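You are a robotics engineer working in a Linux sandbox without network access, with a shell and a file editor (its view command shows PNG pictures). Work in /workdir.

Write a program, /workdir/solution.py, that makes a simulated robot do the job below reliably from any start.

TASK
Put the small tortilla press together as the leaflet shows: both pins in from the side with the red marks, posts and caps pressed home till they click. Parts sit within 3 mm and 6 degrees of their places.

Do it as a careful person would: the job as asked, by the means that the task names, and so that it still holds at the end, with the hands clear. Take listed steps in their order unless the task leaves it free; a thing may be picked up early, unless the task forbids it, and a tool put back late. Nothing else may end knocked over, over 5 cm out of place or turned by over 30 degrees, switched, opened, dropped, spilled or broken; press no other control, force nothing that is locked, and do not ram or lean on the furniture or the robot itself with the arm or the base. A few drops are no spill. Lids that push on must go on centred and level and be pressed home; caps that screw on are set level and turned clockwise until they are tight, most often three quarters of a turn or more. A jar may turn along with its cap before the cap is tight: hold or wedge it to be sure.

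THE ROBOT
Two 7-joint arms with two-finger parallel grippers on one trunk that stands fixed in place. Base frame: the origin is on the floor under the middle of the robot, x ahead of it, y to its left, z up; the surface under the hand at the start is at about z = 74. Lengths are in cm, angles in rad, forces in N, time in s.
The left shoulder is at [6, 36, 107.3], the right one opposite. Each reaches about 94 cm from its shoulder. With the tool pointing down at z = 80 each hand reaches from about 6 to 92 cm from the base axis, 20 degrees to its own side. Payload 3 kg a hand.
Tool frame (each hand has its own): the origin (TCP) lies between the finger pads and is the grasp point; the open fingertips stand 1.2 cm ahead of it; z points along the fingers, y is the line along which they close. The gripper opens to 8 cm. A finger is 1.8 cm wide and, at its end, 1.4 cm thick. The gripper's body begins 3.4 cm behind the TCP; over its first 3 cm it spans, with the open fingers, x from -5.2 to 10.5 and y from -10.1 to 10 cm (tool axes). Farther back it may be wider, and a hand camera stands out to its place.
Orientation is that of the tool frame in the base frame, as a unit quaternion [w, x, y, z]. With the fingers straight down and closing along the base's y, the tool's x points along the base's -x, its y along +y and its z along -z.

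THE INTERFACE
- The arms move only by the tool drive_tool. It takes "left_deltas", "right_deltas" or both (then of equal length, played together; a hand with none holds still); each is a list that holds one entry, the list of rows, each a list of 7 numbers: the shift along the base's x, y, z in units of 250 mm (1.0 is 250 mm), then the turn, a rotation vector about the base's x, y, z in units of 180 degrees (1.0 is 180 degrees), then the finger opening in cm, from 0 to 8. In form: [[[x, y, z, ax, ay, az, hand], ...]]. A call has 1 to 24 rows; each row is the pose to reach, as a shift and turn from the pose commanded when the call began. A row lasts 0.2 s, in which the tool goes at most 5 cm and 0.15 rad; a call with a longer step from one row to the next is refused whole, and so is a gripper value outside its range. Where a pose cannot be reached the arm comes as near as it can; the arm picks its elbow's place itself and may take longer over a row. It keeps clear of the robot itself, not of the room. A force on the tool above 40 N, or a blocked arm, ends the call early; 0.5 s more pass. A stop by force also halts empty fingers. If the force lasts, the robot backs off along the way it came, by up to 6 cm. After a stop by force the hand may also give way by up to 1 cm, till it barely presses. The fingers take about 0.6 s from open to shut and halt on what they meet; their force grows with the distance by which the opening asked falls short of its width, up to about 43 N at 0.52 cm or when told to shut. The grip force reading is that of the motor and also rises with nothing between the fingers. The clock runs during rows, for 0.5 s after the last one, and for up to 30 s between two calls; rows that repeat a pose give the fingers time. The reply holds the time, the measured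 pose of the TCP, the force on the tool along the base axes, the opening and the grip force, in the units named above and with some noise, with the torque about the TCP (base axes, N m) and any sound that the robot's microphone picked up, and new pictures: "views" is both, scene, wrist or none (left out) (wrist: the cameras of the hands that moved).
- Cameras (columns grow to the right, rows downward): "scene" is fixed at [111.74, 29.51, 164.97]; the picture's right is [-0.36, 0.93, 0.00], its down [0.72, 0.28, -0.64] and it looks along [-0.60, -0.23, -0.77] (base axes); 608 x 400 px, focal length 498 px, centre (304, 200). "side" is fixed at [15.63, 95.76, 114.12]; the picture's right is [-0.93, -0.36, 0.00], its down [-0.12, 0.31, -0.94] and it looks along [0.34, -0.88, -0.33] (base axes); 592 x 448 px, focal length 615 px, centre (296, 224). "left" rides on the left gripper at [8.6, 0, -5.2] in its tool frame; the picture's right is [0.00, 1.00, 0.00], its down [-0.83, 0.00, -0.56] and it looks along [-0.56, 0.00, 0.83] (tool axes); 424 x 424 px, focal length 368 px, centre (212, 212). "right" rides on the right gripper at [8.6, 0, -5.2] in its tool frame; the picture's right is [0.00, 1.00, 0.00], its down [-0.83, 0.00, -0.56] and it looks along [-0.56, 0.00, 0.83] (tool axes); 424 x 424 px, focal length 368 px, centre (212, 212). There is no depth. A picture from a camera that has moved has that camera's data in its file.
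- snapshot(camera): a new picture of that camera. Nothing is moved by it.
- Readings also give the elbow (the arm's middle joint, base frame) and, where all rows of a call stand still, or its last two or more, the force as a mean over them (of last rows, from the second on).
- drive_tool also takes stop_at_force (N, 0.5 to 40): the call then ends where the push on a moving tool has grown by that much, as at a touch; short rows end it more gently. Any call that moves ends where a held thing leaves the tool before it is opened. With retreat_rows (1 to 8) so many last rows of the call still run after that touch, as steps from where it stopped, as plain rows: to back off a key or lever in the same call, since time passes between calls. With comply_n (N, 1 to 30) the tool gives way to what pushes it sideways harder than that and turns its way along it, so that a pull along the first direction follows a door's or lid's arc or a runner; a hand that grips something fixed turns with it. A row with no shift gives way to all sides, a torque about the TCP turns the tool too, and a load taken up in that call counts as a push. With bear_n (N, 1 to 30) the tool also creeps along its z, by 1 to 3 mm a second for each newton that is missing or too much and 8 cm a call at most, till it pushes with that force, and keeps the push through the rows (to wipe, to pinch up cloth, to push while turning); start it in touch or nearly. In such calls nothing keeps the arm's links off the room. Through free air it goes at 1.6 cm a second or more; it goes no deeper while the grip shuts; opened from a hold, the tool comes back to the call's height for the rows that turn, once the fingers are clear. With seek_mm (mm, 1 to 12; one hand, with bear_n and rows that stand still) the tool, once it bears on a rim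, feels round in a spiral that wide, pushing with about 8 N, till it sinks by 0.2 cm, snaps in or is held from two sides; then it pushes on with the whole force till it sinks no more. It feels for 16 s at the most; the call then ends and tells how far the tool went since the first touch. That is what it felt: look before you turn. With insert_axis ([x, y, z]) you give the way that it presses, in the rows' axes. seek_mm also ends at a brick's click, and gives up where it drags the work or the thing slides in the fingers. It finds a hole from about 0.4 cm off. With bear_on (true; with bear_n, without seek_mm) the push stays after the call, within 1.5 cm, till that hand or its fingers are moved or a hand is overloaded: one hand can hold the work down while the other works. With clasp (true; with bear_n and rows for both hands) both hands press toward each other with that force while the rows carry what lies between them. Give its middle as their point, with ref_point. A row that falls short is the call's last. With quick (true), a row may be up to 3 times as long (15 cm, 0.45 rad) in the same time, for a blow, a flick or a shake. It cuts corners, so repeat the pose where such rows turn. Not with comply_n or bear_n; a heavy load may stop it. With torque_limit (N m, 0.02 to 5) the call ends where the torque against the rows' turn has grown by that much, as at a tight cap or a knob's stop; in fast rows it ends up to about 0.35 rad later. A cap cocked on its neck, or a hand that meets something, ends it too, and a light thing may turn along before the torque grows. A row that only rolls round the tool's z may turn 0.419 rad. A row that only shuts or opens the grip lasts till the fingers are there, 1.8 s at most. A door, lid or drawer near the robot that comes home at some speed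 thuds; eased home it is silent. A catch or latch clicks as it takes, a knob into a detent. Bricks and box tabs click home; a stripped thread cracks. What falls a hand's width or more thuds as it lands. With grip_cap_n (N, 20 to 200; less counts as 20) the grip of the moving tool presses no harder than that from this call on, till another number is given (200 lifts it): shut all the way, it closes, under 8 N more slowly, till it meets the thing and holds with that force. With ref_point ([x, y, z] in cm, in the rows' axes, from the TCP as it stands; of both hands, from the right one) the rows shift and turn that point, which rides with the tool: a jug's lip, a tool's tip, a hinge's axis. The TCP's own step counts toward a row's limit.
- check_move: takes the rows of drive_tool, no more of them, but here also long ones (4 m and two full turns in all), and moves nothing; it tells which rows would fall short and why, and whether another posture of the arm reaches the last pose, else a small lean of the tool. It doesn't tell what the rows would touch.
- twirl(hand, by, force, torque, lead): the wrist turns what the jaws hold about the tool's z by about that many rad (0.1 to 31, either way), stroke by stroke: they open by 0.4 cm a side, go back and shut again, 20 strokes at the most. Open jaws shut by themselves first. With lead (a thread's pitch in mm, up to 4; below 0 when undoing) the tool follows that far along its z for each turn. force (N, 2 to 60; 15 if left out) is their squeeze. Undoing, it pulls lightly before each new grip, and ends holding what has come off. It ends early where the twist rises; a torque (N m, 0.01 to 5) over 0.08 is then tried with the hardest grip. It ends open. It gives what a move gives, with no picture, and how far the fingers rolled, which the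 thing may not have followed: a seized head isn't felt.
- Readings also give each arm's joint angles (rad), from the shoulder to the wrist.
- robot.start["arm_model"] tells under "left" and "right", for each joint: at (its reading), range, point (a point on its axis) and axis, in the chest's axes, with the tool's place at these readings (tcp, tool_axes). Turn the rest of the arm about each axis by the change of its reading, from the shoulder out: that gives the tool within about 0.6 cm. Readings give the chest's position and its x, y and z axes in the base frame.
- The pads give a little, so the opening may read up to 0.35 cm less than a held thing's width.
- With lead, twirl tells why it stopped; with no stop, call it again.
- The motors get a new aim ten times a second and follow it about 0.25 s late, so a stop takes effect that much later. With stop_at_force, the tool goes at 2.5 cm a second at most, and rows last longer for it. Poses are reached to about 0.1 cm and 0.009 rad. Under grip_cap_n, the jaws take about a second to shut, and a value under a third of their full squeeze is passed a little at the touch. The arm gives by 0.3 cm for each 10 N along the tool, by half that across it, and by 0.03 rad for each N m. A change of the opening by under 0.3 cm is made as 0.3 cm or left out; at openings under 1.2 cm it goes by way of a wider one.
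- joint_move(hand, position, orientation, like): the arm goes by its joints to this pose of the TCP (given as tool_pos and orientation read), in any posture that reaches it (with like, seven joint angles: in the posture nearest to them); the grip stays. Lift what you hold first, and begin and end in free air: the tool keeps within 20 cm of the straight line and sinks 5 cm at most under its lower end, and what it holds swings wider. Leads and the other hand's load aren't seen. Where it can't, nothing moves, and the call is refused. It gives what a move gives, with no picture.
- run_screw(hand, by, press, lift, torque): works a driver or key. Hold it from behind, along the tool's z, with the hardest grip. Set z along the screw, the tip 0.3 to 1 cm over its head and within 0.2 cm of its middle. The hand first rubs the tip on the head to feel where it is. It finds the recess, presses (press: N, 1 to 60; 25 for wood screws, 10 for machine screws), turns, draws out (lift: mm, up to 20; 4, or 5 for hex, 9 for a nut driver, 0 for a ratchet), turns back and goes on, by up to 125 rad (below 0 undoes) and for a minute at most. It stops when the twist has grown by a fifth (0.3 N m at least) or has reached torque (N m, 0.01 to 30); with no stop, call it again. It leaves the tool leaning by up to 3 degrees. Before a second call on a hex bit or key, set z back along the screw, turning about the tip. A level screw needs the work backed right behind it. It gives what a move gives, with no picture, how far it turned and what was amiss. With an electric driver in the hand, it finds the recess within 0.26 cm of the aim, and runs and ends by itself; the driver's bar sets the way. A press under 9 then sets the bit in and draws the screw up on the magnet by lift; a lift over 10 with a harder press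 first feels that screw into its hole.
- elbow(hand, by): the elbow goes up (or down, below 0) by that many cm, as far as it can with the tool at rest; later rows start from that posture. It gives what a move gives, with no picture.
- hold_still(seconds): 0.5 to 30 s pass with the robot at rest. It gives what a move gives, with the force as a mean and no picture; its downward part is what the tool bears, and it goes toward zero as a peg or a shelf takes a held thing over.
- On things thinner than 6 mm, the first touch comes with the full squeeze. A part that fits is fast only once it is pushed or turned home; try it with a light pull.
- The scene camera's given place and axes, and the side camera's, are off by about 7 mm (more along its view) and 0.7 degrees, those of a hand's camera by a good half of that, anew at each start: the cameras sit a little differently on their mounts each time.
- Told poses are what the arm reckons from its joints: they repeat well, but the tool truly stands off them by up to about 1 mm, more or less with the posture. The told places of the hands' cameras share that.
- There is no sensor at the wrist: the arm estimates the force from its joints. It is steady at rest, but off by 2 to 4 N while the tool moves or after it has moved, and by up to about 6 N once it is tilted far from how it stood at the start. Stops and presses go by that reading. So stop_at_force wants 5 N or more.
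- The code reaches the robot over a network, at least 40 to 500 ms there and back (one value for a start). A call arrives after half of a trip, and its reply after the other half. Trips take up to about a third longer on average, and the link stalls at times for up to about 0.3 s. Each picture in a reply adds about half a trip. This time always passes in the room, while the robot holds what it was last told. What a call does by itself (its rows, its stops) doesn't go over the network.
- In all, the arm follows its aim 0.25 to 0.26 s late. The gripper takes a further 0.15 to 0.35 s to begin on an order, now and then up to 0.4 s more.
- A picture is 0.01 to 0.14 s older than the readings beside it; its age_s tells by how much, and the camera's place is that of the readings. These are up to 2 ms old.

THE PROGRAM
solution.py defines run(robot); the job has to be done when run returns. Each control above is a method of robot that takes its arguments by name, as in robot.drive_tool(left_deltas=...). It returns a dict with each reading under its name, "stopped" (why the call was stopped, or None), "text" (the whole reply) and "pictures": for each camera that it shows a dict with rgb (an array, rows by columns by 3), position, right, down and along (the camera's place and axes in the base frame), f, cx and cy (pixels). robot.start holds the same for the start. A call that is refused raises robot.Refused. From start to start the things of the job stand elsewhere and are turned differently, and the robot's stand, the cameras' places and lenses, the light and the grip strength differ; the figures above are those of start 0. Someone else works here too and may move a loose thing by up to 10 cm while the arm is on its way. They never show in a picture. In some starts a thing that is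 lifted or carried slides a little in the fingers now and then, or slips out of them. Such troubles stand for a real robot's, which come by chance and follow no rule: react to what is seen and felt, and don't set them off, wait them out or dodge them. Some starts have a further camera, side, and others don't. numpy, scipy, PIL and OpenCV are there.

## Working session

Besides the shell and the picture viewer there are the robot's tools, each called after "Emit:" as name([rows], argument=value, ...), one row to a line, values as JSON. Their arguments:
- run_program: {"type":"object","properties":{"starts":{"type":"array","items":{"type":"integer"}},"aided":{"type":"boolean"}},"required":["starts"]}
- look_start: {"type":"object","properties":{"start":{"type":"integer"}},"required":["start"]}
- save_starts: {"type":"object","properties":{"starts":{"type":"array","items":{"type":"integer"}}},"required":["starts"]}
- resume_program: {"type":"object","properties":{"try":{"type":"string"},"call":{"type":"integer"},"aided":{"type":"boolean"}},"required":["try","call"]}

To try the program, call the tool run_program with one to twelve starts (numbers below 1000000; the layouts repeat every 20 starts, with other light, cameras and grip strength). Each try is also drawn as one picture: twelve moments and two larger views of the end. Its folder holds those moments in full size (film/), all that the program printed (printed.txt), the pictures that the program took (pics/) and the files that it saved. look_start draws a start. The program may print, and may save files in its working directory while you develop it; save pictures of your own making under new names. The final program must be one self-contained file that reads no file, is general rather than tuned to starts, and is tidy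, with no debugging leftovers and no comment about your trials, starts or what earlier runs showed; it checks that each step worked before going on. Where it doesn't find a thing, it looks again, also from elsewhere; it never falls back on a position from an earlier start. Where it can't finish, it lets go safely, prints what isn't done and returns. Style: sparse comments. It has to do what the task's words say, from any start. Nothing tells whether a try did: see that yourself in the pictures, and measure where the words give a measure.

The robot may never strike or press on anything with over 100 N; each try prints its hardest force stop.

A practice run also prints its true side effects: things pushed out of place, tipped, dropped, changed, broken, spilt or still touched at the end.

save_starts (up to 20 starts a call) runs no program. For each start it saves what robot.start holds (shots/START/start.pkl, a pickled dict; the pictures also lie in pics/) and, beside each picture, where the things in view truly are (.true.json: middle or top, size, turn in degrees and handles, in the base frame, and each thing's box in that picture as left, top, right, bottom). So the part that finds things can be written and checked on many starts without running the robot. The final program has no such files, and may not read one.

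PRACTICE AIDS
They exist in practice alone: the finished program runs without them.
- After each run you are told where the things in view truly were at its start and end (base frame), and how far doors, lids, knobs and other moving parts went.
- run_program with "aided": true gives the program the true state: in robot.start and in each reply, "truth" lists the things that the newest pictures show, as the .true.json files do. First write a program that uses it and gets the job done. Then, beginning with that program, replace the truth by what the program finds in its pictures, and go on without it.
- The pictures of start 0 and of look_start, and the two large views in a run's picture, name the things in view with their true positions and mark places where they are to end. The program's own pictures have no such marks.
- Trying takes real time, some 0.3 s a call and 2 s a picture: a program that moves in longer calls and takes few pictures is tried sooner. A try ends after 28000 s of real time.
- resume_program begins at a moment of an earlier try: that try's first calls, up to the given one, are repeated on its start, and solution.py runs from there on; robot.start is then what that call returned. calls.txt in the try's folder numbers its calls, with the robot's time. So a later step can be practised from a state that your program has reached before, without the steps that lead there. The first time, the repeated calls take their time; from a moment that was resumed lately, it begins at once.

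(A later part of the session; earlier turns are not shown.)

View /workdir/tmp/end60.png

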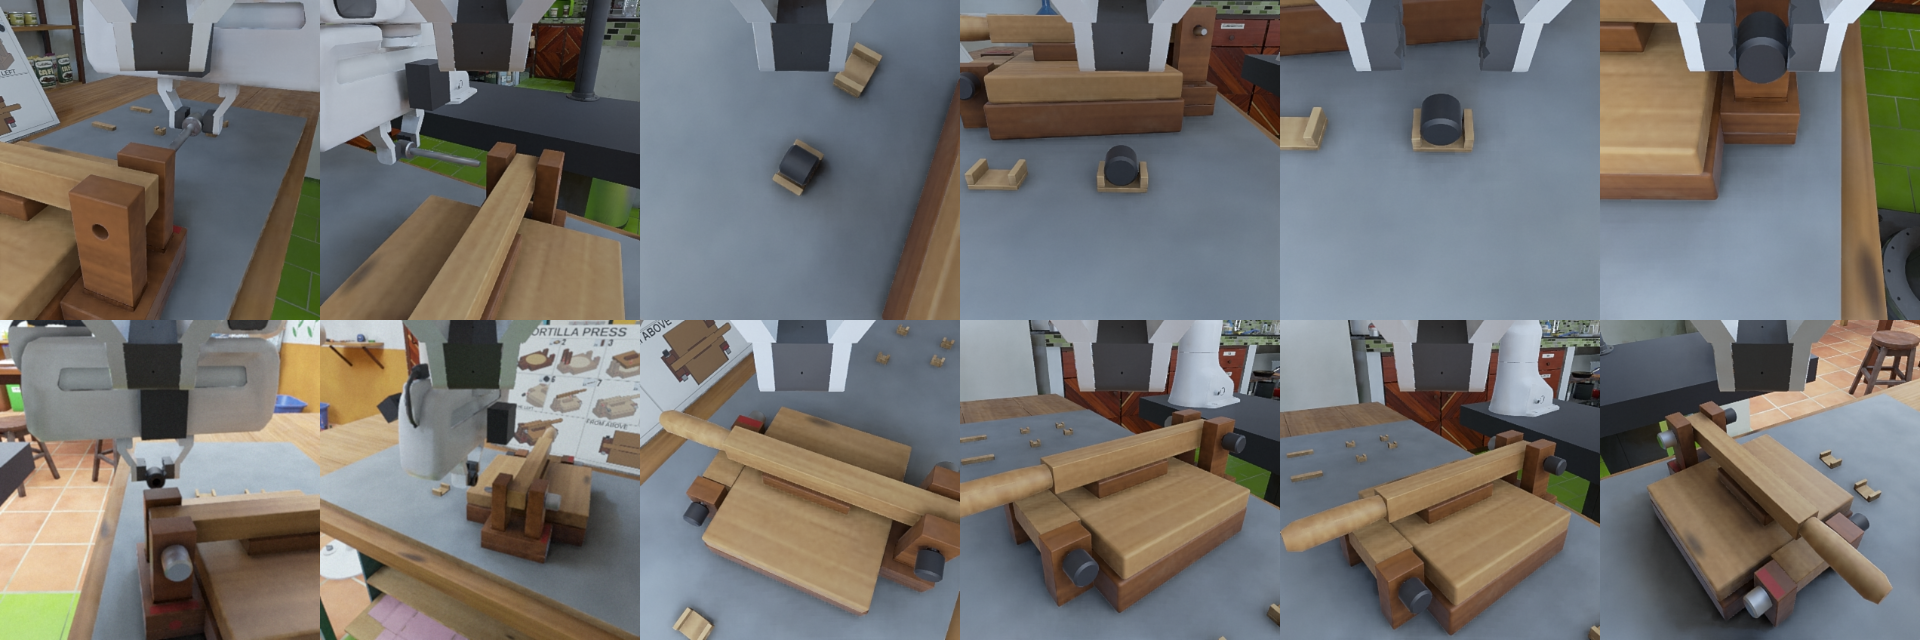

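Emit:
run_program(starts=[61,62,63,64,65,66,67,68,69,70], aided=false)

```text
start 61: the program ran to its end; ended at 1752 s after 725 calls; force stops 0; side effects: none; picture: runs/054_start61/film.png
truly, at the start (base frame, cm): press base middle [47.0, 14.7, 77.7], turned -89.0 degrees; press lid middle [51.1, 51.8, 76.9], turned -3.0 degrees; press lever middle [59.6, -18.3, 76.7], turned -163.0 degrees; long hinge pin middle [50.4, -11.4, 76.2], turned -179.0 degrees; short lever pin middle [43.5, -13.3, 76.2], turned -179.0 degrees; press post middle [36.4, 28.4, 79.2], turned -89.0 degrees; press post middle [37.2, 0.4, 79.2], turned -89.0 degrees; pin cap middle [49.4, 33.7, 76.4], turned 1.0 degrees; pin cap middle [42.4, 33.6, 76.4], turned 1.0 degrees; tortilla press leaflet middle [77.3, 16.5, 87.3], turned -89.0 degrees; grey work board middle [47.8, 14.7, 75.1], turned -89.0 degrees
truly, at the end (base frame, cm): press base middle [44.9, 14.6, 77.7], turned -80.0 degrees; press lid middle [47.1, 15.0, 79.7], turned -80.0 degrees; press lever middle [47.7, 15.2, 82.6], turned -80.0 degrees; long hinge pin middle [54.6, 16.2, 79.0], turned -170.0 degrees; short lever pin middle [16.6, -7.4, 5.3], turned 85.0 degrees; press post middle [35.6, 15.1, 80.3], turned -80.0 degrees; press post middle [36.4, 11.0, 80.3], turned -80.0 degrees; pin cap middle [53.5, 22.3, 79.0], turned 10.0 degrees; pin cap middle [42.4, 33.6, 76.4], turned 2.0 degrees
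Trouble: the short pin slipped out of the right hand.
Trouble: the short pin is nowhere to be seen.
Trouble: the short pin is nowhere to be seen.
Trouble: the short pin is nowhere to be seen.
Trouble: the short pin is nowhere to be seen.
Trouble: the short pin is nowhere to be seen.
Trouble: the short pin is nowhere to be seen.
Trouble: the short pin is nowhere to be seen.
Trouble: the short pin is nowhere to be seen.
Not done: mounting the short pin, mounting the short pin's cap.

start 62: the program ran to its end; ended at 862 s after 472 calls; force stops 0; side effects: none; picture: runs/054_start62/film.png
truly, at the start (base frame, cm): press base middle [59.0, 6.3, 77.7], turned 99.0 degrees; press lid middle [61.0, 45.0, 76.9], turned -138.0 degrees; press lever middle [67.0, -20.2, 76.9], turned 180.0 degrees; long hinge pin middle [58.0, -19.8, 76.2], turned -180.0 degrees; short lever pin middle [51.0, -21.5, 76.2], turned -180.0 degrees; press post middle [45.0, 20.3, 79.2], turned -90.0 degrees; press post middle [45.0, -7.7, 79.2], turned -90.0 degrees; pin cap middle [58.1, 25.3, 76.4], turned 0.0 degrees; pin cap middle [51.1, 25.3, 76.4], turned 0.0 degrees; grey work board middle [56.0, 6.3, 75.1], turned -90.0 degrees; tortilla press leaflet middle [86.6, 19.2, 87.3], turned -90.0 degrees
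truly, at the end (base frame, cm): press base middle [50.0, 6.9, 77.7], turned -92.0 degrees; press lid middle [52.2, 6.8, 79.7], turned -92.0 degrees; press lever middle [52.8, 6.6, 82.6], turned -93.0 degrees; long hinge pin middle [59.8, 6.3, 79.0], turned 178.0 degrees; short lever pin middle [41.0, 7.1, 82.6], turned 178.0 degrees; press post middle [41.0, 5.1, 80.3], turned 88.0 degrees; press post middle [41.1, 9.3, 80.3], turned 88.0 degrees; pin cap middle [60.1, 12.5, 79.0], turned -2.0 degrees; pin cap middle [41.2, 11.3, 82.6], turned -2.0 degrees
The press is together.

start 63: the program ran to its end; ended at 1126 s after 579 calls; force stops 0; side effects: none; picture: runs/054_start63/film.png
truly, at the start (base frame, cm): press base middle [49.0, 8.9, 77.7], turned 92.0 degrees; press lid middle [45.1, 42.3, 76.9], turned -77.0 degrees; press lever middle [63.6, -15.9, 76.9], turned -14.0 degrees; long hinge pin middle [54.6, -15.8, 76.2], turned -179.0 degrees; short lever pin middle [47.7, -17.7, 76.2], turned -179.0 degrees; press post middle [40.8, 24.0, 79.2], turned -89.0 degrees; press post middle [41.4, -4.0, 79.2], turned -89.0 degrees; pin cap middle [53.7, 29.3, 76.4], turned 1.0 degrees; pin cap middle [46.7, 29.1, 76.4], turned 1.0 degrees; grey work board middle [52.1, 10.3, 75.1], turned -89.0 degrees; tortilla press leaflet middle [81.6, 15.5, 87.3], turned -92.0 degrees
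truly, at the end (base frame, cm): press base middle [47.3, 8.7, 77.7], turned -92.0 degrees; press lid middle [49.5, 8.7, 79.7], turned -91.0 degrees; press lever middle [50.1, 8.6, 82.6], turned -92.0 degrees; long hinge pin middle [57.1, 8.3, 79.0], turned 178.0 degrees; short lever pin middle [38.3, 8.8, 82.6], turned 178.0 degrees; press post middle [38.2, 6.8, 80.3], turned 88.0 degrees; press post middle [38.3, 11.0, 80.3], turned 88.0 degrees; pin cap middle [57.2, 14.5, 79.0], turned -2.0 degrees; pin cap middle [38.4, 13.0, 82.6], turned -2.0 degrees
Trouble: the short pin's cap does not go onto its pin.
The press is together.

start 64: the program ran to its end; ended at 1413 s after 732 calls; force stops 0; side effects: none; picture: runs/054_start64/film.png
truly, at the start (base frame, cm): press base middle [57.0, 3.4, 77.7], turned -91.0 degrees; press lid middle [61.7, 38.5, 76.9], turned 131.0 degrees; press lever middle [71.1, -22.1, 76.8], turned 172.0 degrees; long hinge pin middle [59.4, -22.8, 76.2], turned 179.0 degrees; short lever pin middle [52.3, -24.4, 76.2], turned 179.0 degrees; press post middle [47.0, 17.5, 79.2], turned -91.0 degrees; press post middle [46.6, -10.5, 79.2], turned -91.0 degrees; pin cap middle [60.1, 22.3, 76.4], turned -1.0 degrees; pin cap middle [53.1, 22.4, 76.4], turned -1.0 degrees; tortilla press leaflet middle [86.1, 8.9, 87.3], turned -90.0 degrees; grey work board middle [57.8, 3.4, 75.1], turned -91.0 degrees
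truly, at the end (base frame, cm): press base middle [54.0, 3.5, 77.7], turned -82.0 degrees; press lid middle [56.2, 4.0, 79.7], turned -82.0 degrees; press lever middle [76.1, -20.9, 75.1], turned 40.0 degrees; long hinge pin middle [63.7, 4.8, 79.0], turned -172.0 degrees; short lever pin middle [52.3, -24.4, 76.2], turned 179.0 degrees; press post middle [44.8, 4.3, 80.3], turned -82.0 degrees; press post middle [45.4, 0.1, 80.3], turned -82.0 degrees; pin cap middle [62.8, 11.0, 79.0], turned 8.0 degrees; pin cap middle [53.1, 22.4, 76.4], turned 0.0 degrees
Trouble: the second post slipped out of the right hand.
Trouble: the lid slipped out of the left hand.
Trouble: the lever slipped out of the right hand.
Trouble: the lever slipped out of the right hand.
Trouble: the lever slipped out of the right hand.
Trouble: there is no way to take the lever.
Trouble: there is no way to take the lever.
Trouble: there is no way to take the lever.
Trouble: there is no way to take the lever.
Trouble: there is no way to take the lever.
Trouble: there is no way to take the lever.
Not done: mounting the lever, mounting the short pin, mounting the short pin's cap.

start 65: the program ran to its end; ended at 1099 s after 481 calls; force stops 0; side effects: none; picture: runs/054_start65/film.png
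truly, at the start (base frame, cm): press base middle [46.8, 2.6, 77.7], turned -89.0 degrees; press lid middle [52.5, 36.8, 76.9], turned 135.0 degrees; press lever middle [35.7, -28.3, 76.3], turned 177.0 degrees; long hinge pin middle [49.9, -23.5, 76.2], turned -179.0 degrees; short lever pin middle [42.9, -25.3, 76.2], turned -179.0 degrees; press post middle [36.5, 16.5, 79.2], turned -89.0 degrees; press post middle [36.8, -11.5, 79.2], turned -89.0 degrees; pin cap middle [49.5, 21.7, 76.4], turned 1.0 degrees; pin cap middle [42.5, 21.6, 76.4], turned 1.0 degrees; grey work board middle [47.6, 2.7, 75.1], turned -89.0 degrees; tortilla press leaflet middle [77.0, -0.5, 87.3], turned -88.0 degrees
truly, at the end (base frame, cm): press base middle [43.0, 2.6, 77.7], turned -89.0 degrees; press lid middle [45.2, 2.6, 79.7], turned -89.0 degrees; press lever middle [45.8, 2.7, 82.6], turned -89.0 degrees; long hinge pin middle [52.8, 2.6, 79.0], turned -179.0 degrees; short lever pin middle [34.0, 2.3, 82.6], turned -179.0 degrees; press post middle [33.9, 4.5, 80.3], turned -89.0 degrees; press post middle [34.0, 0.3, 80.3], turned -89.0 degrees; pin cap middle [52.7, 8.8, 79.0], turned 1.0 degrees; pin cap middle [33.9, 6.5, 82.6], turned 1.0 degrees
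The press is together.

start 66: the program ran to its end; ended at 1042 s after 527 calls; force stops 0; side effects: none; picture: runs/054_start66/film.png
truly, at the start (base frame, cm): press base middle [46.6, 13.8, 77.7], turned -92.0 degrees; press lid middle [55.3, 50.9, 76.9], turned 74.0 degrees; press lever middle [57.6, -13.0, 76.9], turned 178.0 degrees; long hinge pin middle [48.6, -12.4, 76.2], turned 178.0 degrees; short lever pin middle [41.5, -13.9, 76.2], turned 178.0 degrees; press post middle [36.8, 28.1, 79.2], turned -92.0 degrees; press post middle [36.0, 0.1, 79.2], turned -92.0 degrees; pin cap middle [50.0, 32.7, 76.4], turned -2.0 degrees; pin cap middle [43.0, 32.9, 76.4], turned -2.0 degrees; grey work board middle [47.4, 13.8, 75.1], turned -92.0 degrees; tortilla press leaflet middle [77.9, 10.1, 87.3], turned -90.0 degrees
truly, at the end (base frame, cm): press base middle [43.8, 13.8, 77.7], turned -91.0 degrees; press lid middle [46.1, 13.8, 79.7], turned -91.0 degrees; press lever middle [46.6, 13.7, 82.6], turned -92.0 degrees; long hinge pin middle [53.6, 13.4, 79.0], turned 179.0 degrees; short lever pin middle [34.9, 13.9, 82.6], turned 179.0 degrees; press post middle [34.9, 16.1, 80.3], turned -91.0 degrees; press post middle [34.8, 11.9, 80.3], turned -91.0 degrees; pin cap middle [53.8, 19.6, 79.0], turned -1.0 degrees; pin cap middle [34.9, 18.1, 82.6], turned -1.0 degrees
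Trouble: the lever slipped out of the right hand.
Trouble: the short pin slipped out of the right hand.
The press is together.

start 67: the program ran to its end; ended at 864 s after 468 calls; force stops 0; side effects: none; picture: runs/054_start67/film.png
truly, at the start (base frame, cm): press base middle [42.6, 17.1, 77.7], turned 94.0 degrees; press lid middle [52.4, 55.2, 76.9], turned 124.0 degrees; press lever middle [37.6, -19.1, 76.3], turned 100.0 degrees; long hinge pin middle [45.4, -5.7, 76.2], turned -179.0 degrees; short lever pin middle [38.5, -7.6, 76.2], turned -179.0 degrees; press post middle [31.6, 34.1, 79.2], turned -89.0 degrees; press post middle [32.2, 6.1, 79.2], turned -89.0 degrees; pin cap middle [44.6, 39.4, 76.4], turned 1.0 degrees; pin cap middle [37.6, 39.2, 76.4], turned 1.0 degrees; grey work board middle [42.9, 20.4, 75.1], turned -89.0 degrees; tortilla press leaflet middle [72.9, 15.9, 87.3], turned -90.0 degrees
truly, at the end (base frame, cm): press base middle [41.2, 12.8, 77.7], turned -91.0 degrees; press lid middle [43.4, 12.8, 79.7], turned -91.0 degrees; press lever middle [44.0, 12.7, 82.6], turned -91.0 degrees; long hinge pin middle [50.9, 12.5, 79.0], turned 179.0 degrees; short lever pin middle [32.2, 12.8, 82.6], turned 179.0 degrees; press post middle [32.2, 15.0, 80.3], turned 89.0 degrees; press post middle [32.1, 10.8, 80.3], turned 89.0 degrees; pin cap middle [51.0, 18.7, 79.0], turned -1.0 degrees; pin cap middle [32.2, 17.0, 82.6], turned -1.0 degrees
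The press is together.

start 68: the program ran to its end; ended at 914 s after 474 calls; force stops 0; side effects: none; picture: runs/054_start68/film.png
truly, at the start (base frame, cm): press base middle [55.6, 15.0, 77.7], turned -90.0 degrees; press lid middle [65.0, 45.7, 76.9], turned -5.0 degrees; press lever middle [67.2, -11.6, 76.9], turned 180.0 degrees; long hinge pin middle [58.1, -11.1, 76.2], turned 180.0 degrees; short lever pin middle [51.1, -12.8, 76.2], turned 180.0 degrees; press post middle [45.5, 29.1, 79.2], turned -90.0 degrees; press post middle [45.3, 1.1, 79.2], turned -90.0 degrees; pin cap middle [58.6, 34.0, 76.4], turned -1.0 degrees; pin cap middle [51.7, 34.1, 76.4], turned -1.0 degrees; grey work board middle [56.4, 15.0, 75.1], turned -90.0 degrees; tortilla press leaflet middle [85.8, 4.9, 87.3], turned -91.0 degrees
truly, at the end (base frame, cm): press base middle [50.9, 15.3, 77.7], turned -90.0 degrees; press lid middle [53.1, 15.3, 79.7], turned -90.0 degrees; press lever middle [53.7, 15.2, 82.6], turned -90.0 degrees; long hinge pin middle [60.7, 15.1, 79.0], turned 180.0 degrees; short lever pin middle [41.9, 15.2, 82.6], turned 180.0 degrees; press post middle [41.9, 17.4, 80.3], turned -90.0 degrees; press post middle [41.9, 13.2, 80.3], turned -90.0 degrees; pin cap middle [60.7, 21.3, 79.0], turned 0.0 degrees; pin cap middle [41.9, 19.4, 82.6], turned 0.0 degrees
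The press is together.

start 69: the program ran to its end; ended at 1031 s after 544 calls; force stops 0; side effects: none; picture: runs/054_start69/film.png
truly, at the start (base frame, cm): press base middle [55.6, 12.3, 77.7], turned -90.0 degrees; press lid middle [56.5, 45.6, 76.9], turned -89.0 degrees; press lever middle [70.6, -2.2, 76.6], turned 6.0 degrees; long hinge pin middle [58.4, -13.8, 76.2], turned -180.0 degrees; short lever pin middle [51.4, -15.5, 76.2], turned -180.0 degrees; press post middle [45.3, 26.3, 79.2], turned -90.0 degrees; press post middle [45.4, -1.7, 79.2], turned -90.0 degrees; pin cap middle [58.4, 31.3, 76.4], turned 0.0 degrees; pin cap middle [51.4, 31.3, 76.4], turned 0.0 degrees; grey work board middle [56.4, 12.3, 75.1], turned -90.0 degrees; tortilla press leaflet middle [86.5, 9.2, 87.3], turned -91.0 degrees
truly, at the end (base frame, cm): press base middle [55.6, 12.4, 77.7], turned -90.0 degrees; press lid middle [57.8, 12.3, 79.7], turned -90.0 degrees; press lever middle [58.4, 12.4, 82.6], turned -90.0 degrees; long hinge pin middle [65.4, 12.2, 79.0], turned -180.0 degrees; short lever pin middle [46.6, 12.2, 82.6], turned 180.0 degrees; press post middle [46.6, 14.4, 80.3], turned -90.0 degrees; press post middle [46.6, 10.2, 80.3], turned -90.0 degrees; pin cap middle [65.4, 18.4, 79.0], turned 0.0 degrees; pin cap middle [46.6, 16.4, 82.6], turned 0.0 degrees
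Trouble: the hole of the lever is out of line.
The press is together.

start 70: the program ran to its end; ended at 975 s after 457 calls; force stops 0; side effects: none; picture: runs/054_start70/film.png
truly, at the start (base frame, cm): press base middle [48.4, 16.0, 77.7], turned -101.0 degrees; press lid middle [63.9, 51.9, 76.9], turned 158.0 degrees; press lever middle [67.8, 0.8, 76.7], turned -19.0 degrees; long hinge pin middle [57.8, -11.6, 76.2], turned 180.0 degrees; short lever pin middle [50.8, -13.3, 76.2], turned 180.0 degrees; press post middle [44.9, 28.6, 79.2], turned -90.0 degrees; press post middle [44.8, 0.6, 79.2], turned -90.0 degrees; pin cap middle [58.0, 33.6, 76.4], turned 0.0 degrees; pin cap middle [51.0, 33.6, 76.4], turned 0.0 degrees; grey work board middle [55.9, 14.6, 75.1], turned -90.0 degrees; tortilla press leaflet middle [86.4, 22.6, 87.3], turned -89.0 degrees
truly, at the end (base frame, cm): press base middle [48.4, 16.1, 77.7], turned -101.0 degrees; press lid middle [50.6, 15.7, 79.7], turned -101.0 degrees; press lever middle [51.1, 15.5, 82.6], turned -101.0 degrees; long hinge pin middle [58.0, 14.1, 79.0], turned 169.0 degrees; short lever pin middle [39.6, 17.7, 82.6], turned -11.0 degrees; press post middle [40.0, 19.9, 80.3], turned -101.0 degrees; press post middle [39.2, 15.8, 80.3], turned -101.0 degrees; pin cap middle [59.2, 20.1, 79.0], turned -11.0 degrees; pin cap middle [40.4, 21.9, 82.6], turned -11.0 degrees
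The press is together.
```

```bash
cd /workdir && cmp solution.py old/final_053.py; for s in 61 64; do echo == $s; ls runs/054_start$s/film; wc -l runs/054_start$s/calls.txt; ls runs/054_start$s/pics | wc -l; done; cat runs/054_start64/pics/$(ls runs/054_start64/pics | grep json | tail -1); grep -v -E "drive_tool$|check_move$" runs/054_start64/calls.txt | head -30
```

```text
== 61
00_0s.png
01_40s.png
02_114s.png
03_168s.png
04_266s.png
05_373s.png
06_598s.png
07_837s.png
08_1048s.png
09_1257s.png
10_1569s.png
11_1752s.png
725 runs/054_start61/calls.txt
290
== 64
00_0s.png
01_43s.png
02_108s.png
03_164s.png
04_233s.png
05_327s.png
06_462s.png
07_639s.png
08_876s.png
09_1025s.png
10_1215s.png
11_1413s.png
732 runs/054_start64/calls.txt
246
{"position": [82.94, -32.77, 99.74], "right": [-0.8683, -0.4961, 0.0007], "down": [-0.4321, 0.757, 0.4902], "along": [-0.2437, 0.4253, -0.8716], "f": 368.3, "cx": 212.0, "cy": 212.0, "age_s": 0.033}90 185.6 s joint_move
138 265.2 s joint_move
268 517.4 s joint_move
294 576.8 s joint_move
317 616.1 s joint_move
687 1307.3 s joint_move
724 1409.9 s joint_move
```

View /workdir/runs/054_start64/film.png

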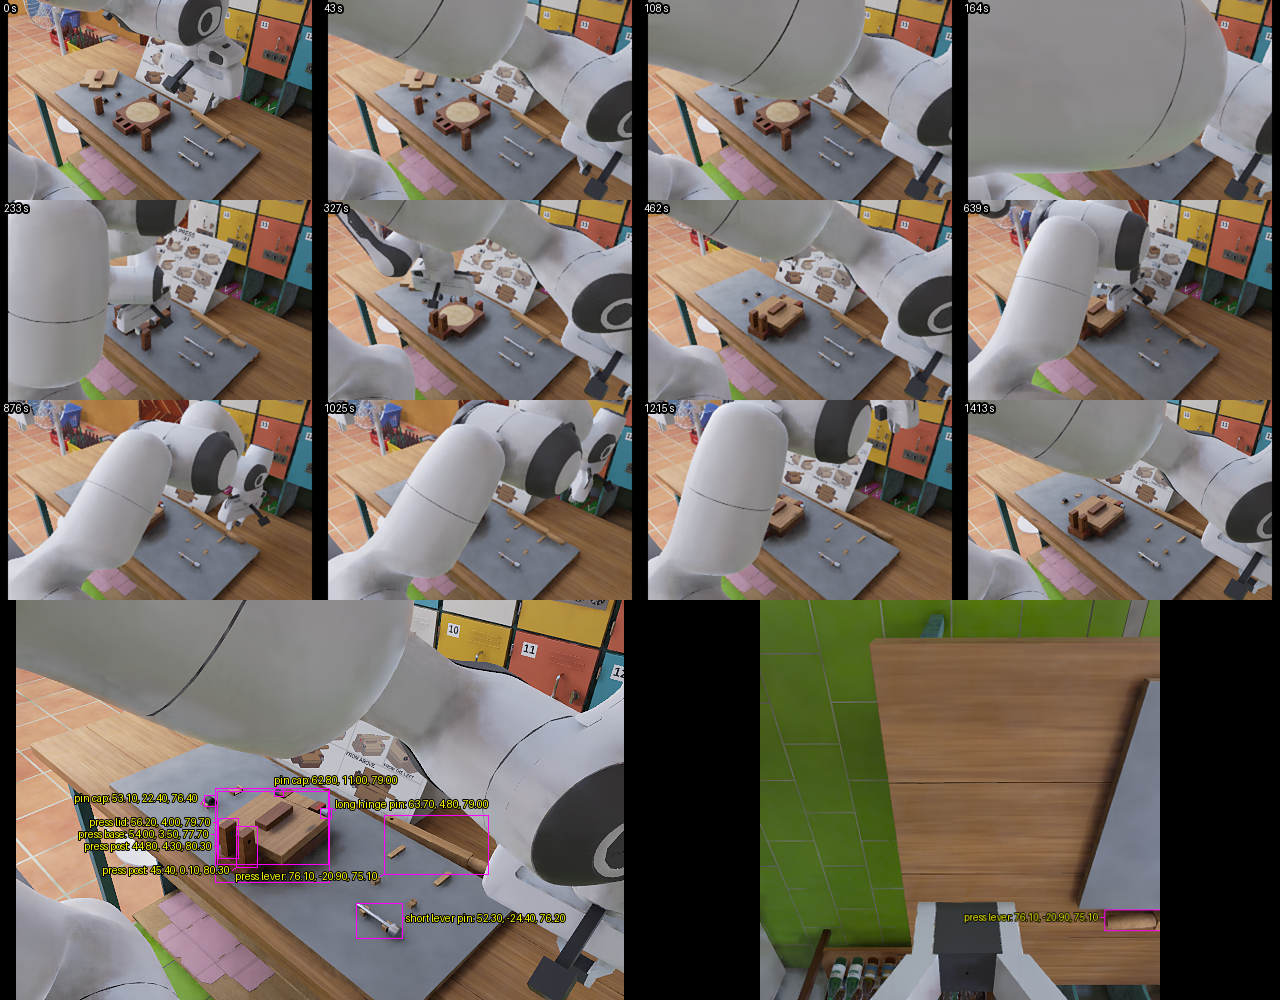

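View /workdir/runs/054_start61/film.png

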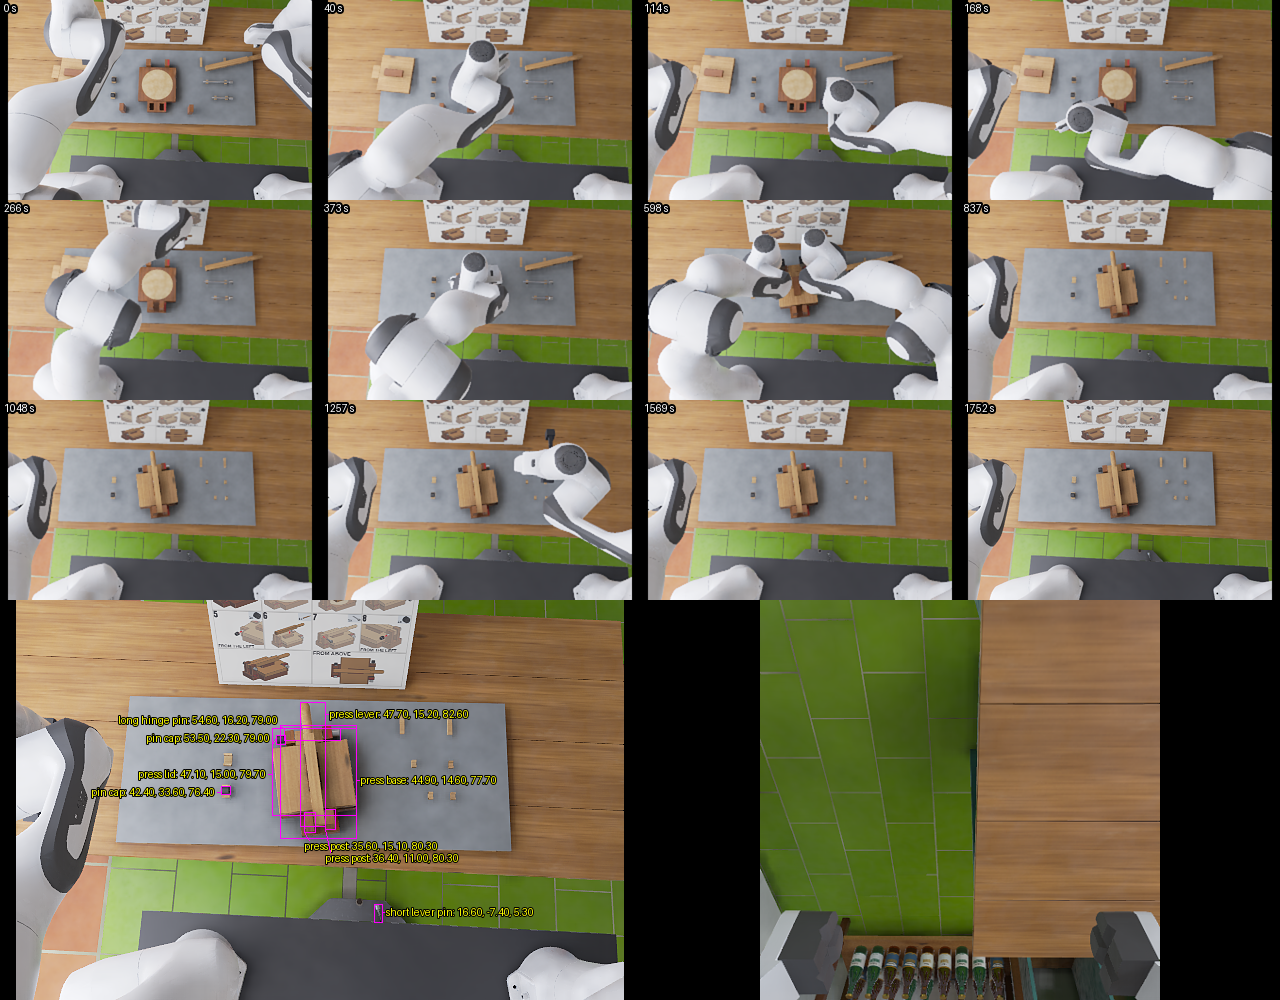

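```bash
cd /workdir && wc -l src/*.py && cat src/e_bench.py
```

```text
  296 src/a_shapes.py
  287 src/b_vision.py
  151 src/c_motion.py
  235 src/d_parts.py
  346 src/e_bench.py
  149 src/f_plans.py
  466 src/g_job.py
 1930 total


# ---------------------------------------------------------------- looking and moving among the things

MOST_SEARCHES = 8


class Bench:
    """What is known of the table, and the moves and looks that keep clear of the things on it."""

    def __init__(self, robot):
        self.robot, self.log, self.level = robot, [robot.start], 74 + BOARD_HEIGHT
        self.left, self.right = self.hands = [Hand(robot, side, self.log) for side in ('left', 'right')]
        self.left.other, self.right.other = self.right, self.left
        self.board, self.leaflet = Thing('board', BOARD), Leaflet('leaflet', LEAFLET)
        self.lid, self.lever = Lid('lid', LID), Lever('lever', LEVER)
        self.posts = [Post('first post', POST), Post('second post', POST)]
        self.pins = [Pin('long pin', LONG_PIN, HINGE, 5.0, self.lid),
                     Pin('short pin', SHORT_PIN, PIVOT, 2.97, self.lever)]
        self.caps = [Cap(pin.name + "'s cap", CAP, pin) for pin in self.pins]
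        self.parts = [*self.posts, self.lid, self.pins[0], self.caps[0], self.lever, self.pins[1], self.caps[1]]
        self.base = Base(self.parts)
        self.things, self.surveyed = [self.leaflet, self.base, *self.parts], False
        self.cradles, self.clutter = [], np.zeros((0, 3))

    def held(self, hand):
        return next((part for part in self.parts if part.carrier is hand), None)

    def nearest_hand(self, point):
        free = [hand for hand in self.hands if not self.held(hand)]
        return min(free, key=lambda hand: abs(norm(hand.shoulder - point) - 50))

    def obstacles(self, hand, ignore=(), other=True):
        solids = [solid([((0, -150, -10), (200, 150, 0))], shift(z=self.level))]
        solids += [solid([((-9, -9, -35), (9, 9, 12))], shift(*h.shoulder)) for h in self.hands]
        solids += [t.body() for t in self.things
                   if t.known and t not in ignore and t.carrier is not hand and (other or t.carrier is not hand.other)]
        if other:
            solids.append(hand_body(hand.other.pose, hand.other.opening))
        return np.concatenate(solids)

    def room(self, hand, T, obstacles):
        """The clearance of the hand and its load at this pose."""
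        load, body = self.held(hand), hand_body(T, hand.opening)
        return clearance(np.concatenate([body, load.body(T @ load.local)]) if load else body, obstacles)

    def routes(self, hand, goal):
        """The routes to the goal that keep clear, lowest first; they may be tight only straight over their ends."""
        start, obstacles = hand.pose, self.obstacles(hand)
        ends = [(T, self.room(hand, T, obstacles) - 0.1) for T in (start, goal)]
        limit = max(1.0, hand.strain(start) + 0.05, hand.strain(goal) + 0.05)
        routes, backs = {(): (0, [goal])}, (0, -4, -8, 4) if self.held(hand) else (0, 8, -8, 16)
        for back, height in itertools.product(backs, (7, 9, 11, 13, 15, 18, 22, 30, 38)):
            a, b = raised(start, self.level + height), raised(goal, self.level + height)
            route = [a, shift(-back) @ a, shift(-back) @ b, b, goal]
            routes.setdefault((back, a[2, 3], b[2, 3]), (height + abs(back), route))
        for _, route in cheapest(routes.values()):
            for T in hand.path(route, 1.5, 0.08):
                need = min(1.5, *(room + 0.3 * norm((T - end)[:2, 3]) + 0.03 * angle(T, end) for end, room in ends))
                if hand.strain(T) > limit or self.room(hand, T, obstacles) < need:
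                    break
            else:
                yield route

    def travel(self, hand, goal, opening=None, tries=5):
        """Takes the hand to the goal by a clear route; tells whether there is one. Fingers shut early and open late."""
        opening = hand.asked if opening is None or self.held(hand) else opening
        for route in itertools.islice(self.routes(hand, goal), tries):
            reachable, ends_well = hand.check(route)
            if reachable:
                hand.asked = min(hand.asked, opening)
                arrived = hand.move(*route, step=2.0 if self.held(hand) else 4.5)
                self.check_hold(hand)
                if self.log[-1]['stopped']:
                    raise Trouble(f'the {hand.side} hand was stopped on its way')
                if arrived and opening > hand.asked:
                    hand.grip(opening)
                return arrived
            if not ends_well:
                break
        return False

    def reach_together(self, goals):
        """Whether the arms can take these poses, one for each hand, at the same time."""
        paths = [hand.path([goal], 100, 1.2) for hand, goal in zip(self.hands, goals)]
        count, rows = max(map(len, paths)), {}
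        for hand, poses in zip(self.hands, paths):
            rows.update(hand.rows(poses + poses[-1:] * (count - len(poses)), hand.pose))
        return f' {count} (row' not in self.robot.check_move(**rows)['text']

    def go(self, hand, goal, opening=None):
        if not self.travel(hand, goal, opening, 30):
            raise Trouble(f'the {hand.side} hand has no clear way')

    def park(self, hand):
        """Takes the hand to its rest, if need be back by way of the places that it has looked from."""
        while gap(hand.pose, hand.rest) > 3 and not self.travel(hand, hand.rest, tries=30):
            if not hand.lookouts:
                raise Trouble(f'the {hand.side} hand has no clear way back')
            T = hand.lookouts.pop()
            if self.room(hand, T, self.obstacles(hand)) > 1.5:
                self.travel(hand, T)
        hand.lookouts.clear()
        if hand.wound:
            with contextlib.suppress(self.robot.Refused):
                hand.unwind()

    def check_hold(self, hand):
        part = self.held(hand)
        if part and hand.empty:
            part.lose()
            raise Trouble(f'the {part.name} slipped out of the {hand.side} hand')

    def look(self, hand):
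        hand.drive([hand.pose], views='wrist')
        note('LOOK', hand, None)  #D
        hand.lookouts.append(hand.pose)
        self.check_hold(hand)
        return View(hand, self.log[-1], self.things)

    def overview(self, nudge=0.0):
        views = []
        for hand, ys in ((self.left, (46, 21)), (self.right, (-3, -28))):
            for y in ys:
                if self.travel(hand, shift(45 + nudge, y + nudge, 118 - abs(nudge)) @ turn('y', 20) @ DOWN, 8.0):
                    views.append(self.look(hand))
            self.park(hand)
        return views

    def study(self, hand, subjects, point, distance, leans=(-25, -5, 12, 28), count=2):
        """Pictures from the places that tell best where the subjects are at this point."""
        obstacles, options = self.obstacles(hand), []
        for yaw, lean, extra in itertools.product(range(-180, 180, 30), leans, (0, 7, 15)):
            T = aimed(point, yaw, lean, distance + extra)
            crossed = (hand.sign * (place(T, ARM) - place(hand.other.pose, ARM))[:, 1] < -2).any()
            if not crossed and hand.strain(T) < 0.8 and self.room(hand, T, obstacles) > 2:
                eye = Eye(hand, T, self.things)
                options.append((T, 0.05 * np.array([eye.information(thing, point) for thing in subjects])))
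        known, views = np.diag(1 / spread(0.3, 0.3, 0.3, 2, 2, 2) ** 2), []

        def doubt(option):
            errors = np.sqrt(np.trace(inv(known + option[1])[:, :3, :3], axis1=1, axis2=2))
            return errors.sum() * (1 + angle(hand.pose, option[0]) / 900 + 0.2 * hand.strain(option[0]))

        for _ in range(count + 14):
            if options and len(views) < count:
                options.sort(key=doubt)
                T, information = options.pop(0)
                if self.travel(hand, T):
                    views.append(self.look(hand))
                    known = known + information
                    options = [o for o in options if angle(o[0], T) > 35]
        note('study', subjects[0], None, len(views), len(options), *np.sqrt(np.diag(inv(known)[0])[:3]) if views else ())  #D
        if not views:
            raise Trouble(f'the {hand.side} hand gets no view of the {subjects[0].name}')
        return views

    def judge(self, thing, pose, views, reaches, slack=None):
        """Fits the thing from this pose; returns how well edges and colours agree, and the pose."""
        slack, figure = thing.slack if slack is None else slack, thing.figure
        pose, edges = fit(figure, pose, views, slack, reaches, thing, pivot=shift(*place(pose, thing.middle)))
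        pose = thing.tidy(pose)
        distant = min(gap(view.camera, pose @ shift(*thing.middle)) for view in views) > thing.distance + 9
        colours = colour_match(figure.spots, pose, views, thing, 0.1)
        if thing not in self.parts:
            colours *= colour_match(figure.beside, pose, views, thing, 0.4)
        elif distant and pose[2, 3] < self.level + 2:
            colours *= colour_match(figure.beside, pose, views, thing, 0.4, self.over_board)
        return edges * colours, pose

    def face(self, thing, views):
        """Of the poses that look alike, takes the one whose holes show."""
        def evidence(pose):
            marks = [view.contrast(pose, np.array(bore, float), thing) for view in views for bore in thing.bores]
            return sum(min(mark, 0.5) - 0.2 for mark in marks if mark is not None)

        poses = [thing.pose, *(thing.tidy(thing.pose @ twin) for twin in thing.twins)]
        note('face', thing, None, *map(evidence, poses)) if thing.twins else None  #D
        thing.put(max(poses, key=evidence), thing.carrier)

    def refit(self, thing, views, slack=None):
        """Updates a thing's pose; tells whether it is there, in the last view too."""
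        score, pose = best(self.judge(thing, thing.pose, views, reaches, slack) for reaches in (FINE, WIDE))
        last = fit(thing.figure, pose, views[-1:], spread(0.05, 0.05, 0.05, 0.3, 0.3, 0.3), FINE, thing)[1]
        note('refit', thing, pose, score, last)  #D
        if min(score, last) < 0.6 * thing.sure:
            return False
        thing.put(pose, thing.carrier)
        return True

    def plausible(self, thing, pose, views):
        """Near 1 for a pose that is in view, rests on something, cuts into nothing and wasn't ruled out before."""
        spots = place(pose, np.vstack([points for _, points in thing.figure.spots]))
        seen = np.any([view.sees(spots, thing) for view in views], 0).mean()
        doubts = sum(norm(place(pose, thing.middle) - spot) < 1.5 for spot in thing.doubted)
        if thing in self.parts:
            table, board = ((-200, -200, -20), (200, 200, -BOARD_HEIGHT)), ((*-BOARD_HALF, -20), (*BOARD_HALF, 0))
            ground = [solid([table, board], self.floor)]
            others = [t.body() for t in self.things if t.known and t is not thing]
            doubts += 2 * (clearance(solid(thing.shape.cores, pose), np.concatenate(others)) < -0.4)
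            doubts += 2 * (abs(clearance(thing.body(pose), np.concatenate(ground + others))) > 0.8)
        return min(1, seen / 0.6) * 0.6 ** doubts

    def find(self, thing, views, low, high, rounds=None, guesses=(), cell=0.2, yaws=(0, 360), least=0.15):
        """Searches the views between these corners, in rounds of ever rarer attitudes; tells whether it is found."""
        plan, found = Plan(views, low, high, thing, cell), []

        def weigh(guess, prior, check=True):
            score, pose = best(self.judge(thing, guess, views, reaches) for reaches in (NARROW, WIDE))
            score *= prior * (0.6 + 0.6 * evenness(thing.figure, pose, views, thing))
            return score * (self.plausible(thing, pose, views) if check else 1), pose, prior, check

        def area(rest):
            return thing not in self.parts or self.over_board(plan.points, 0) ^ (lowest(thing.body(rest)) < -0.6)

        found += [weigh(guess, 1, False) for guess in guesses]
        for k, rests in enumerate(rounds or [thing.rests]):
            guesses = [T for rest in rests for T in plan.search(thing.figure, rest, self.level, area(rest), yaws)]
            found += [weigh(guess, 0.85 ** k) for guess in guesses]
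            _, pose, *terms = best(found)
            found += [weigh(shift(*step) @ pose, *terms) for step in 0.2 * np.vstack([np.eye(3), -np.eye(3)])]
            score, pose = best(found)[:2]
            if score > thing.sure:
                break
        note('find', thing, pose, score, max([f[0] for f in found if gap(f[1], pose) > 1 or angle(f[1], pose) > 20] + [0]), len(found))  #D
        if score > least:
            thing.put(pose)
        return score > least

    @property
    def floor(self):
        """The frame of the board's top."""
        return moved(self.board.pose, [*self.board.centre[:2], self.level])

    def over_board(self, points, margin=1.5):
        return (abs(place(inv(self.floor), points)[..., :2]) < BOARD_HALF - margin).all(-1)

    def on_board(self, margin):
        corners = place(self.board.pose, BOARD.fixed[:, :3])
        return corners.min(0) - margin, corners.max(0) + margin

    def search(self, thing):
        """Looks for a thing round its last place, then all over the table."""
        thing.searches += 1
        if thing.searches > MOST_SEARCHES:
            thing.lose()
            raise Trouble(f'the search for the {thing.name} is given up')
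        if thing.local is not None:
            goals = thing.goals(self.base.mounted) if self.base.known else ()
            guesses = [thing.pose, *(self.base.pose @ goal for _, goal, _ in itertools.islice(goals, 4))]
            near, reach = np.r_[thing.centre[:2], self.level], 13 + thing.radius
            hand = self.nearest_hand(near)
            self.park(hand.other)
            thing.put(shift(z=self.level - lowest(thing.body())) @ thing.pose)
            try:
                views = self.study(hand, [thing], near, 22 + reach, (-28, -15))
            finally:
                thing.lose()
            if self.find(thing, views, near - reach, near + reach, thing.rounds, guesses, least=0.75 * thing.sure):
                return
        for nudge in (0, 6):
            if self.find(thing, self.overview(nudge), *self.on_board(14), thing.rounds, least=0.5 * thing.sure):
                return
        raise Trouble(f'the {thing.name} is nowhere to be seen')

    def find_setting(self, views):
        """Finds the board, and the leaflet behind it."""
        rough = {'cell': 0.5, 'yaws': (-20, 20), 'least': 0.05}
        return (self.find(self.board, views, (15, -60), (105, 80), **rough)
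                and self.find(self.leaflet, views, self.board.centre + [12, -60, 0], (115, 80), **rough))

    def survey(self):
        """Finds the board, the leaflet and the base, calibrates both cameras on the base, then finds the parts."""
        for nudge in (0, 6, -5):
            views = self.overview(nudge)
            if self.find_setting(views) and self.find(self.base, views, *self.on_board(8), least=0.1):
                break
        else:
            raise Trouble('the board, the leaflet or the base is nowhere to be seen')
        self.level = np.mean([self.calibrate(hand) for hand in self.hands])
        self.find_setting(views)
        for part in (self.lid, self.lever, *self.posts, *self.pins, *self.caps):
            self.find(part, views, *self.on_board(9))
        if all(cap.known for cap in self.caps):
            self.caps[1].local, self.caps[0].local = sorted((cap.local for cap in self.caps), key=lambda T: T[0, 3])
        self.cradles = [part.body() for part in (self.lever, *self.pins, *self.caps) if part.known]
        self.surveyed = True

    def calibrate(self, hand):
        self.park(hand.other)
        for attempt in range(3):
            views = []
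            for yaw, lean, opening in ((0, -25, 6), (-45, -5, 4), (-90, 0, 4), (45, -5, 2)):
                if self.travel(hand, aimed(self.base.centre, yaw * hand.sign, lean, 28 + attempt), opening):
                    views.append(self.look(hand))
            pose, score = calibrate(hand, views, self.base) if len(views) > 2 else (None, 0)
            note('calibrate', self.base, pose, score, len(views), *(inv(CAMERA) @ hand.mount)[:3, 3])  #D
            if score > 0.5:
                self.base.put(pose)
                return pose[2, 3]
            hand.mount = CAMERA
            self.search(self.base)
        raise Trouble(f'the {hand.side} camera could not be calibrated')

    def neighbours(self, thing):
        """The loose parts that lie close by the thing, the nearest first."""
        loose = [part for part in self.parts if part.known and part.carrier is None and part is not thing]
        return [part for room, part in cheapest((clearance(p.body(), thing.body()), p) for p in loose) if room < 4]

    def spot_clutter(self, thing, views):
        """Notes the points round the thing where every view shows wood that no known thing accounts for."""
        steps = np.linspace(-1, 1, 100) * (thing.radius + 4)
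        points = np.vstack([grid(steps, steps, z) for z in (0.4, 0.75)]) + [*thing.centre[:2], self.level]
        seen, bare = False, False
        for view in views:
            rays = points - view.camera[:3, 3]
            behind = points + rays * (self.level - points[:, 2:]) / rays[:, 2:]
            free = cv2.erode(view.sees(behind).reshape(-1, len(steps)).astype(np.uint8), None).ravel() > 0
            seen, bare = seen | free, bare | (view.sees(points) & (view.colour('wood', points) < 0.6))
        self.clutter = points[self.over_board(points) & seen & ~bare]

    def examine(self, hand, thing):
        """A close look at a loose thing; where it isn't at its place, it is searched for."""
        self.park(hand.other)
        views, near, reach = self.study(hand, [thing], thing.centre, thing.distance), thing.centre, 4 + thing.radius
        if self.find(thing, views, near - reach, near + reach, thing.rounds, [thing.pose], least=0.65 * thing.sure):
            self.face(thing, views)
            for other in self.neighbours(thing):
                self.refit(other, views)
            self.spot_clutter(thing, views)
            return views if norm(thing.centre - near) < 2.5 else None
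        thing.doubted.append(near)
        self.search(thing)
        return None

    def see_base(self, views):
        """Keeps the base's pose up to date; it takes clear signs to shift it far."""
        base, pivot = self.base, shift(*self.base.centre)
        near = fit(base.firm, base.pose, views, spread(0.02, 0.02, 0.01, 0.01, 0.01, 0.1), FINE, base, pivot=pivot)
        far = fit(base.firm, base.pose, views, base.slack, WIDE, base, pivot=pivot)
        pose, score = far if far[1] > near[1] + 0.05 else near
        note('see', base, pose, near[1], far[1], gap(near[0], far[0]))  #D
        if score < 0.35:
            base.lose()
            raise Trouble('the base is not seen at its place')
        base.put(pose)
```

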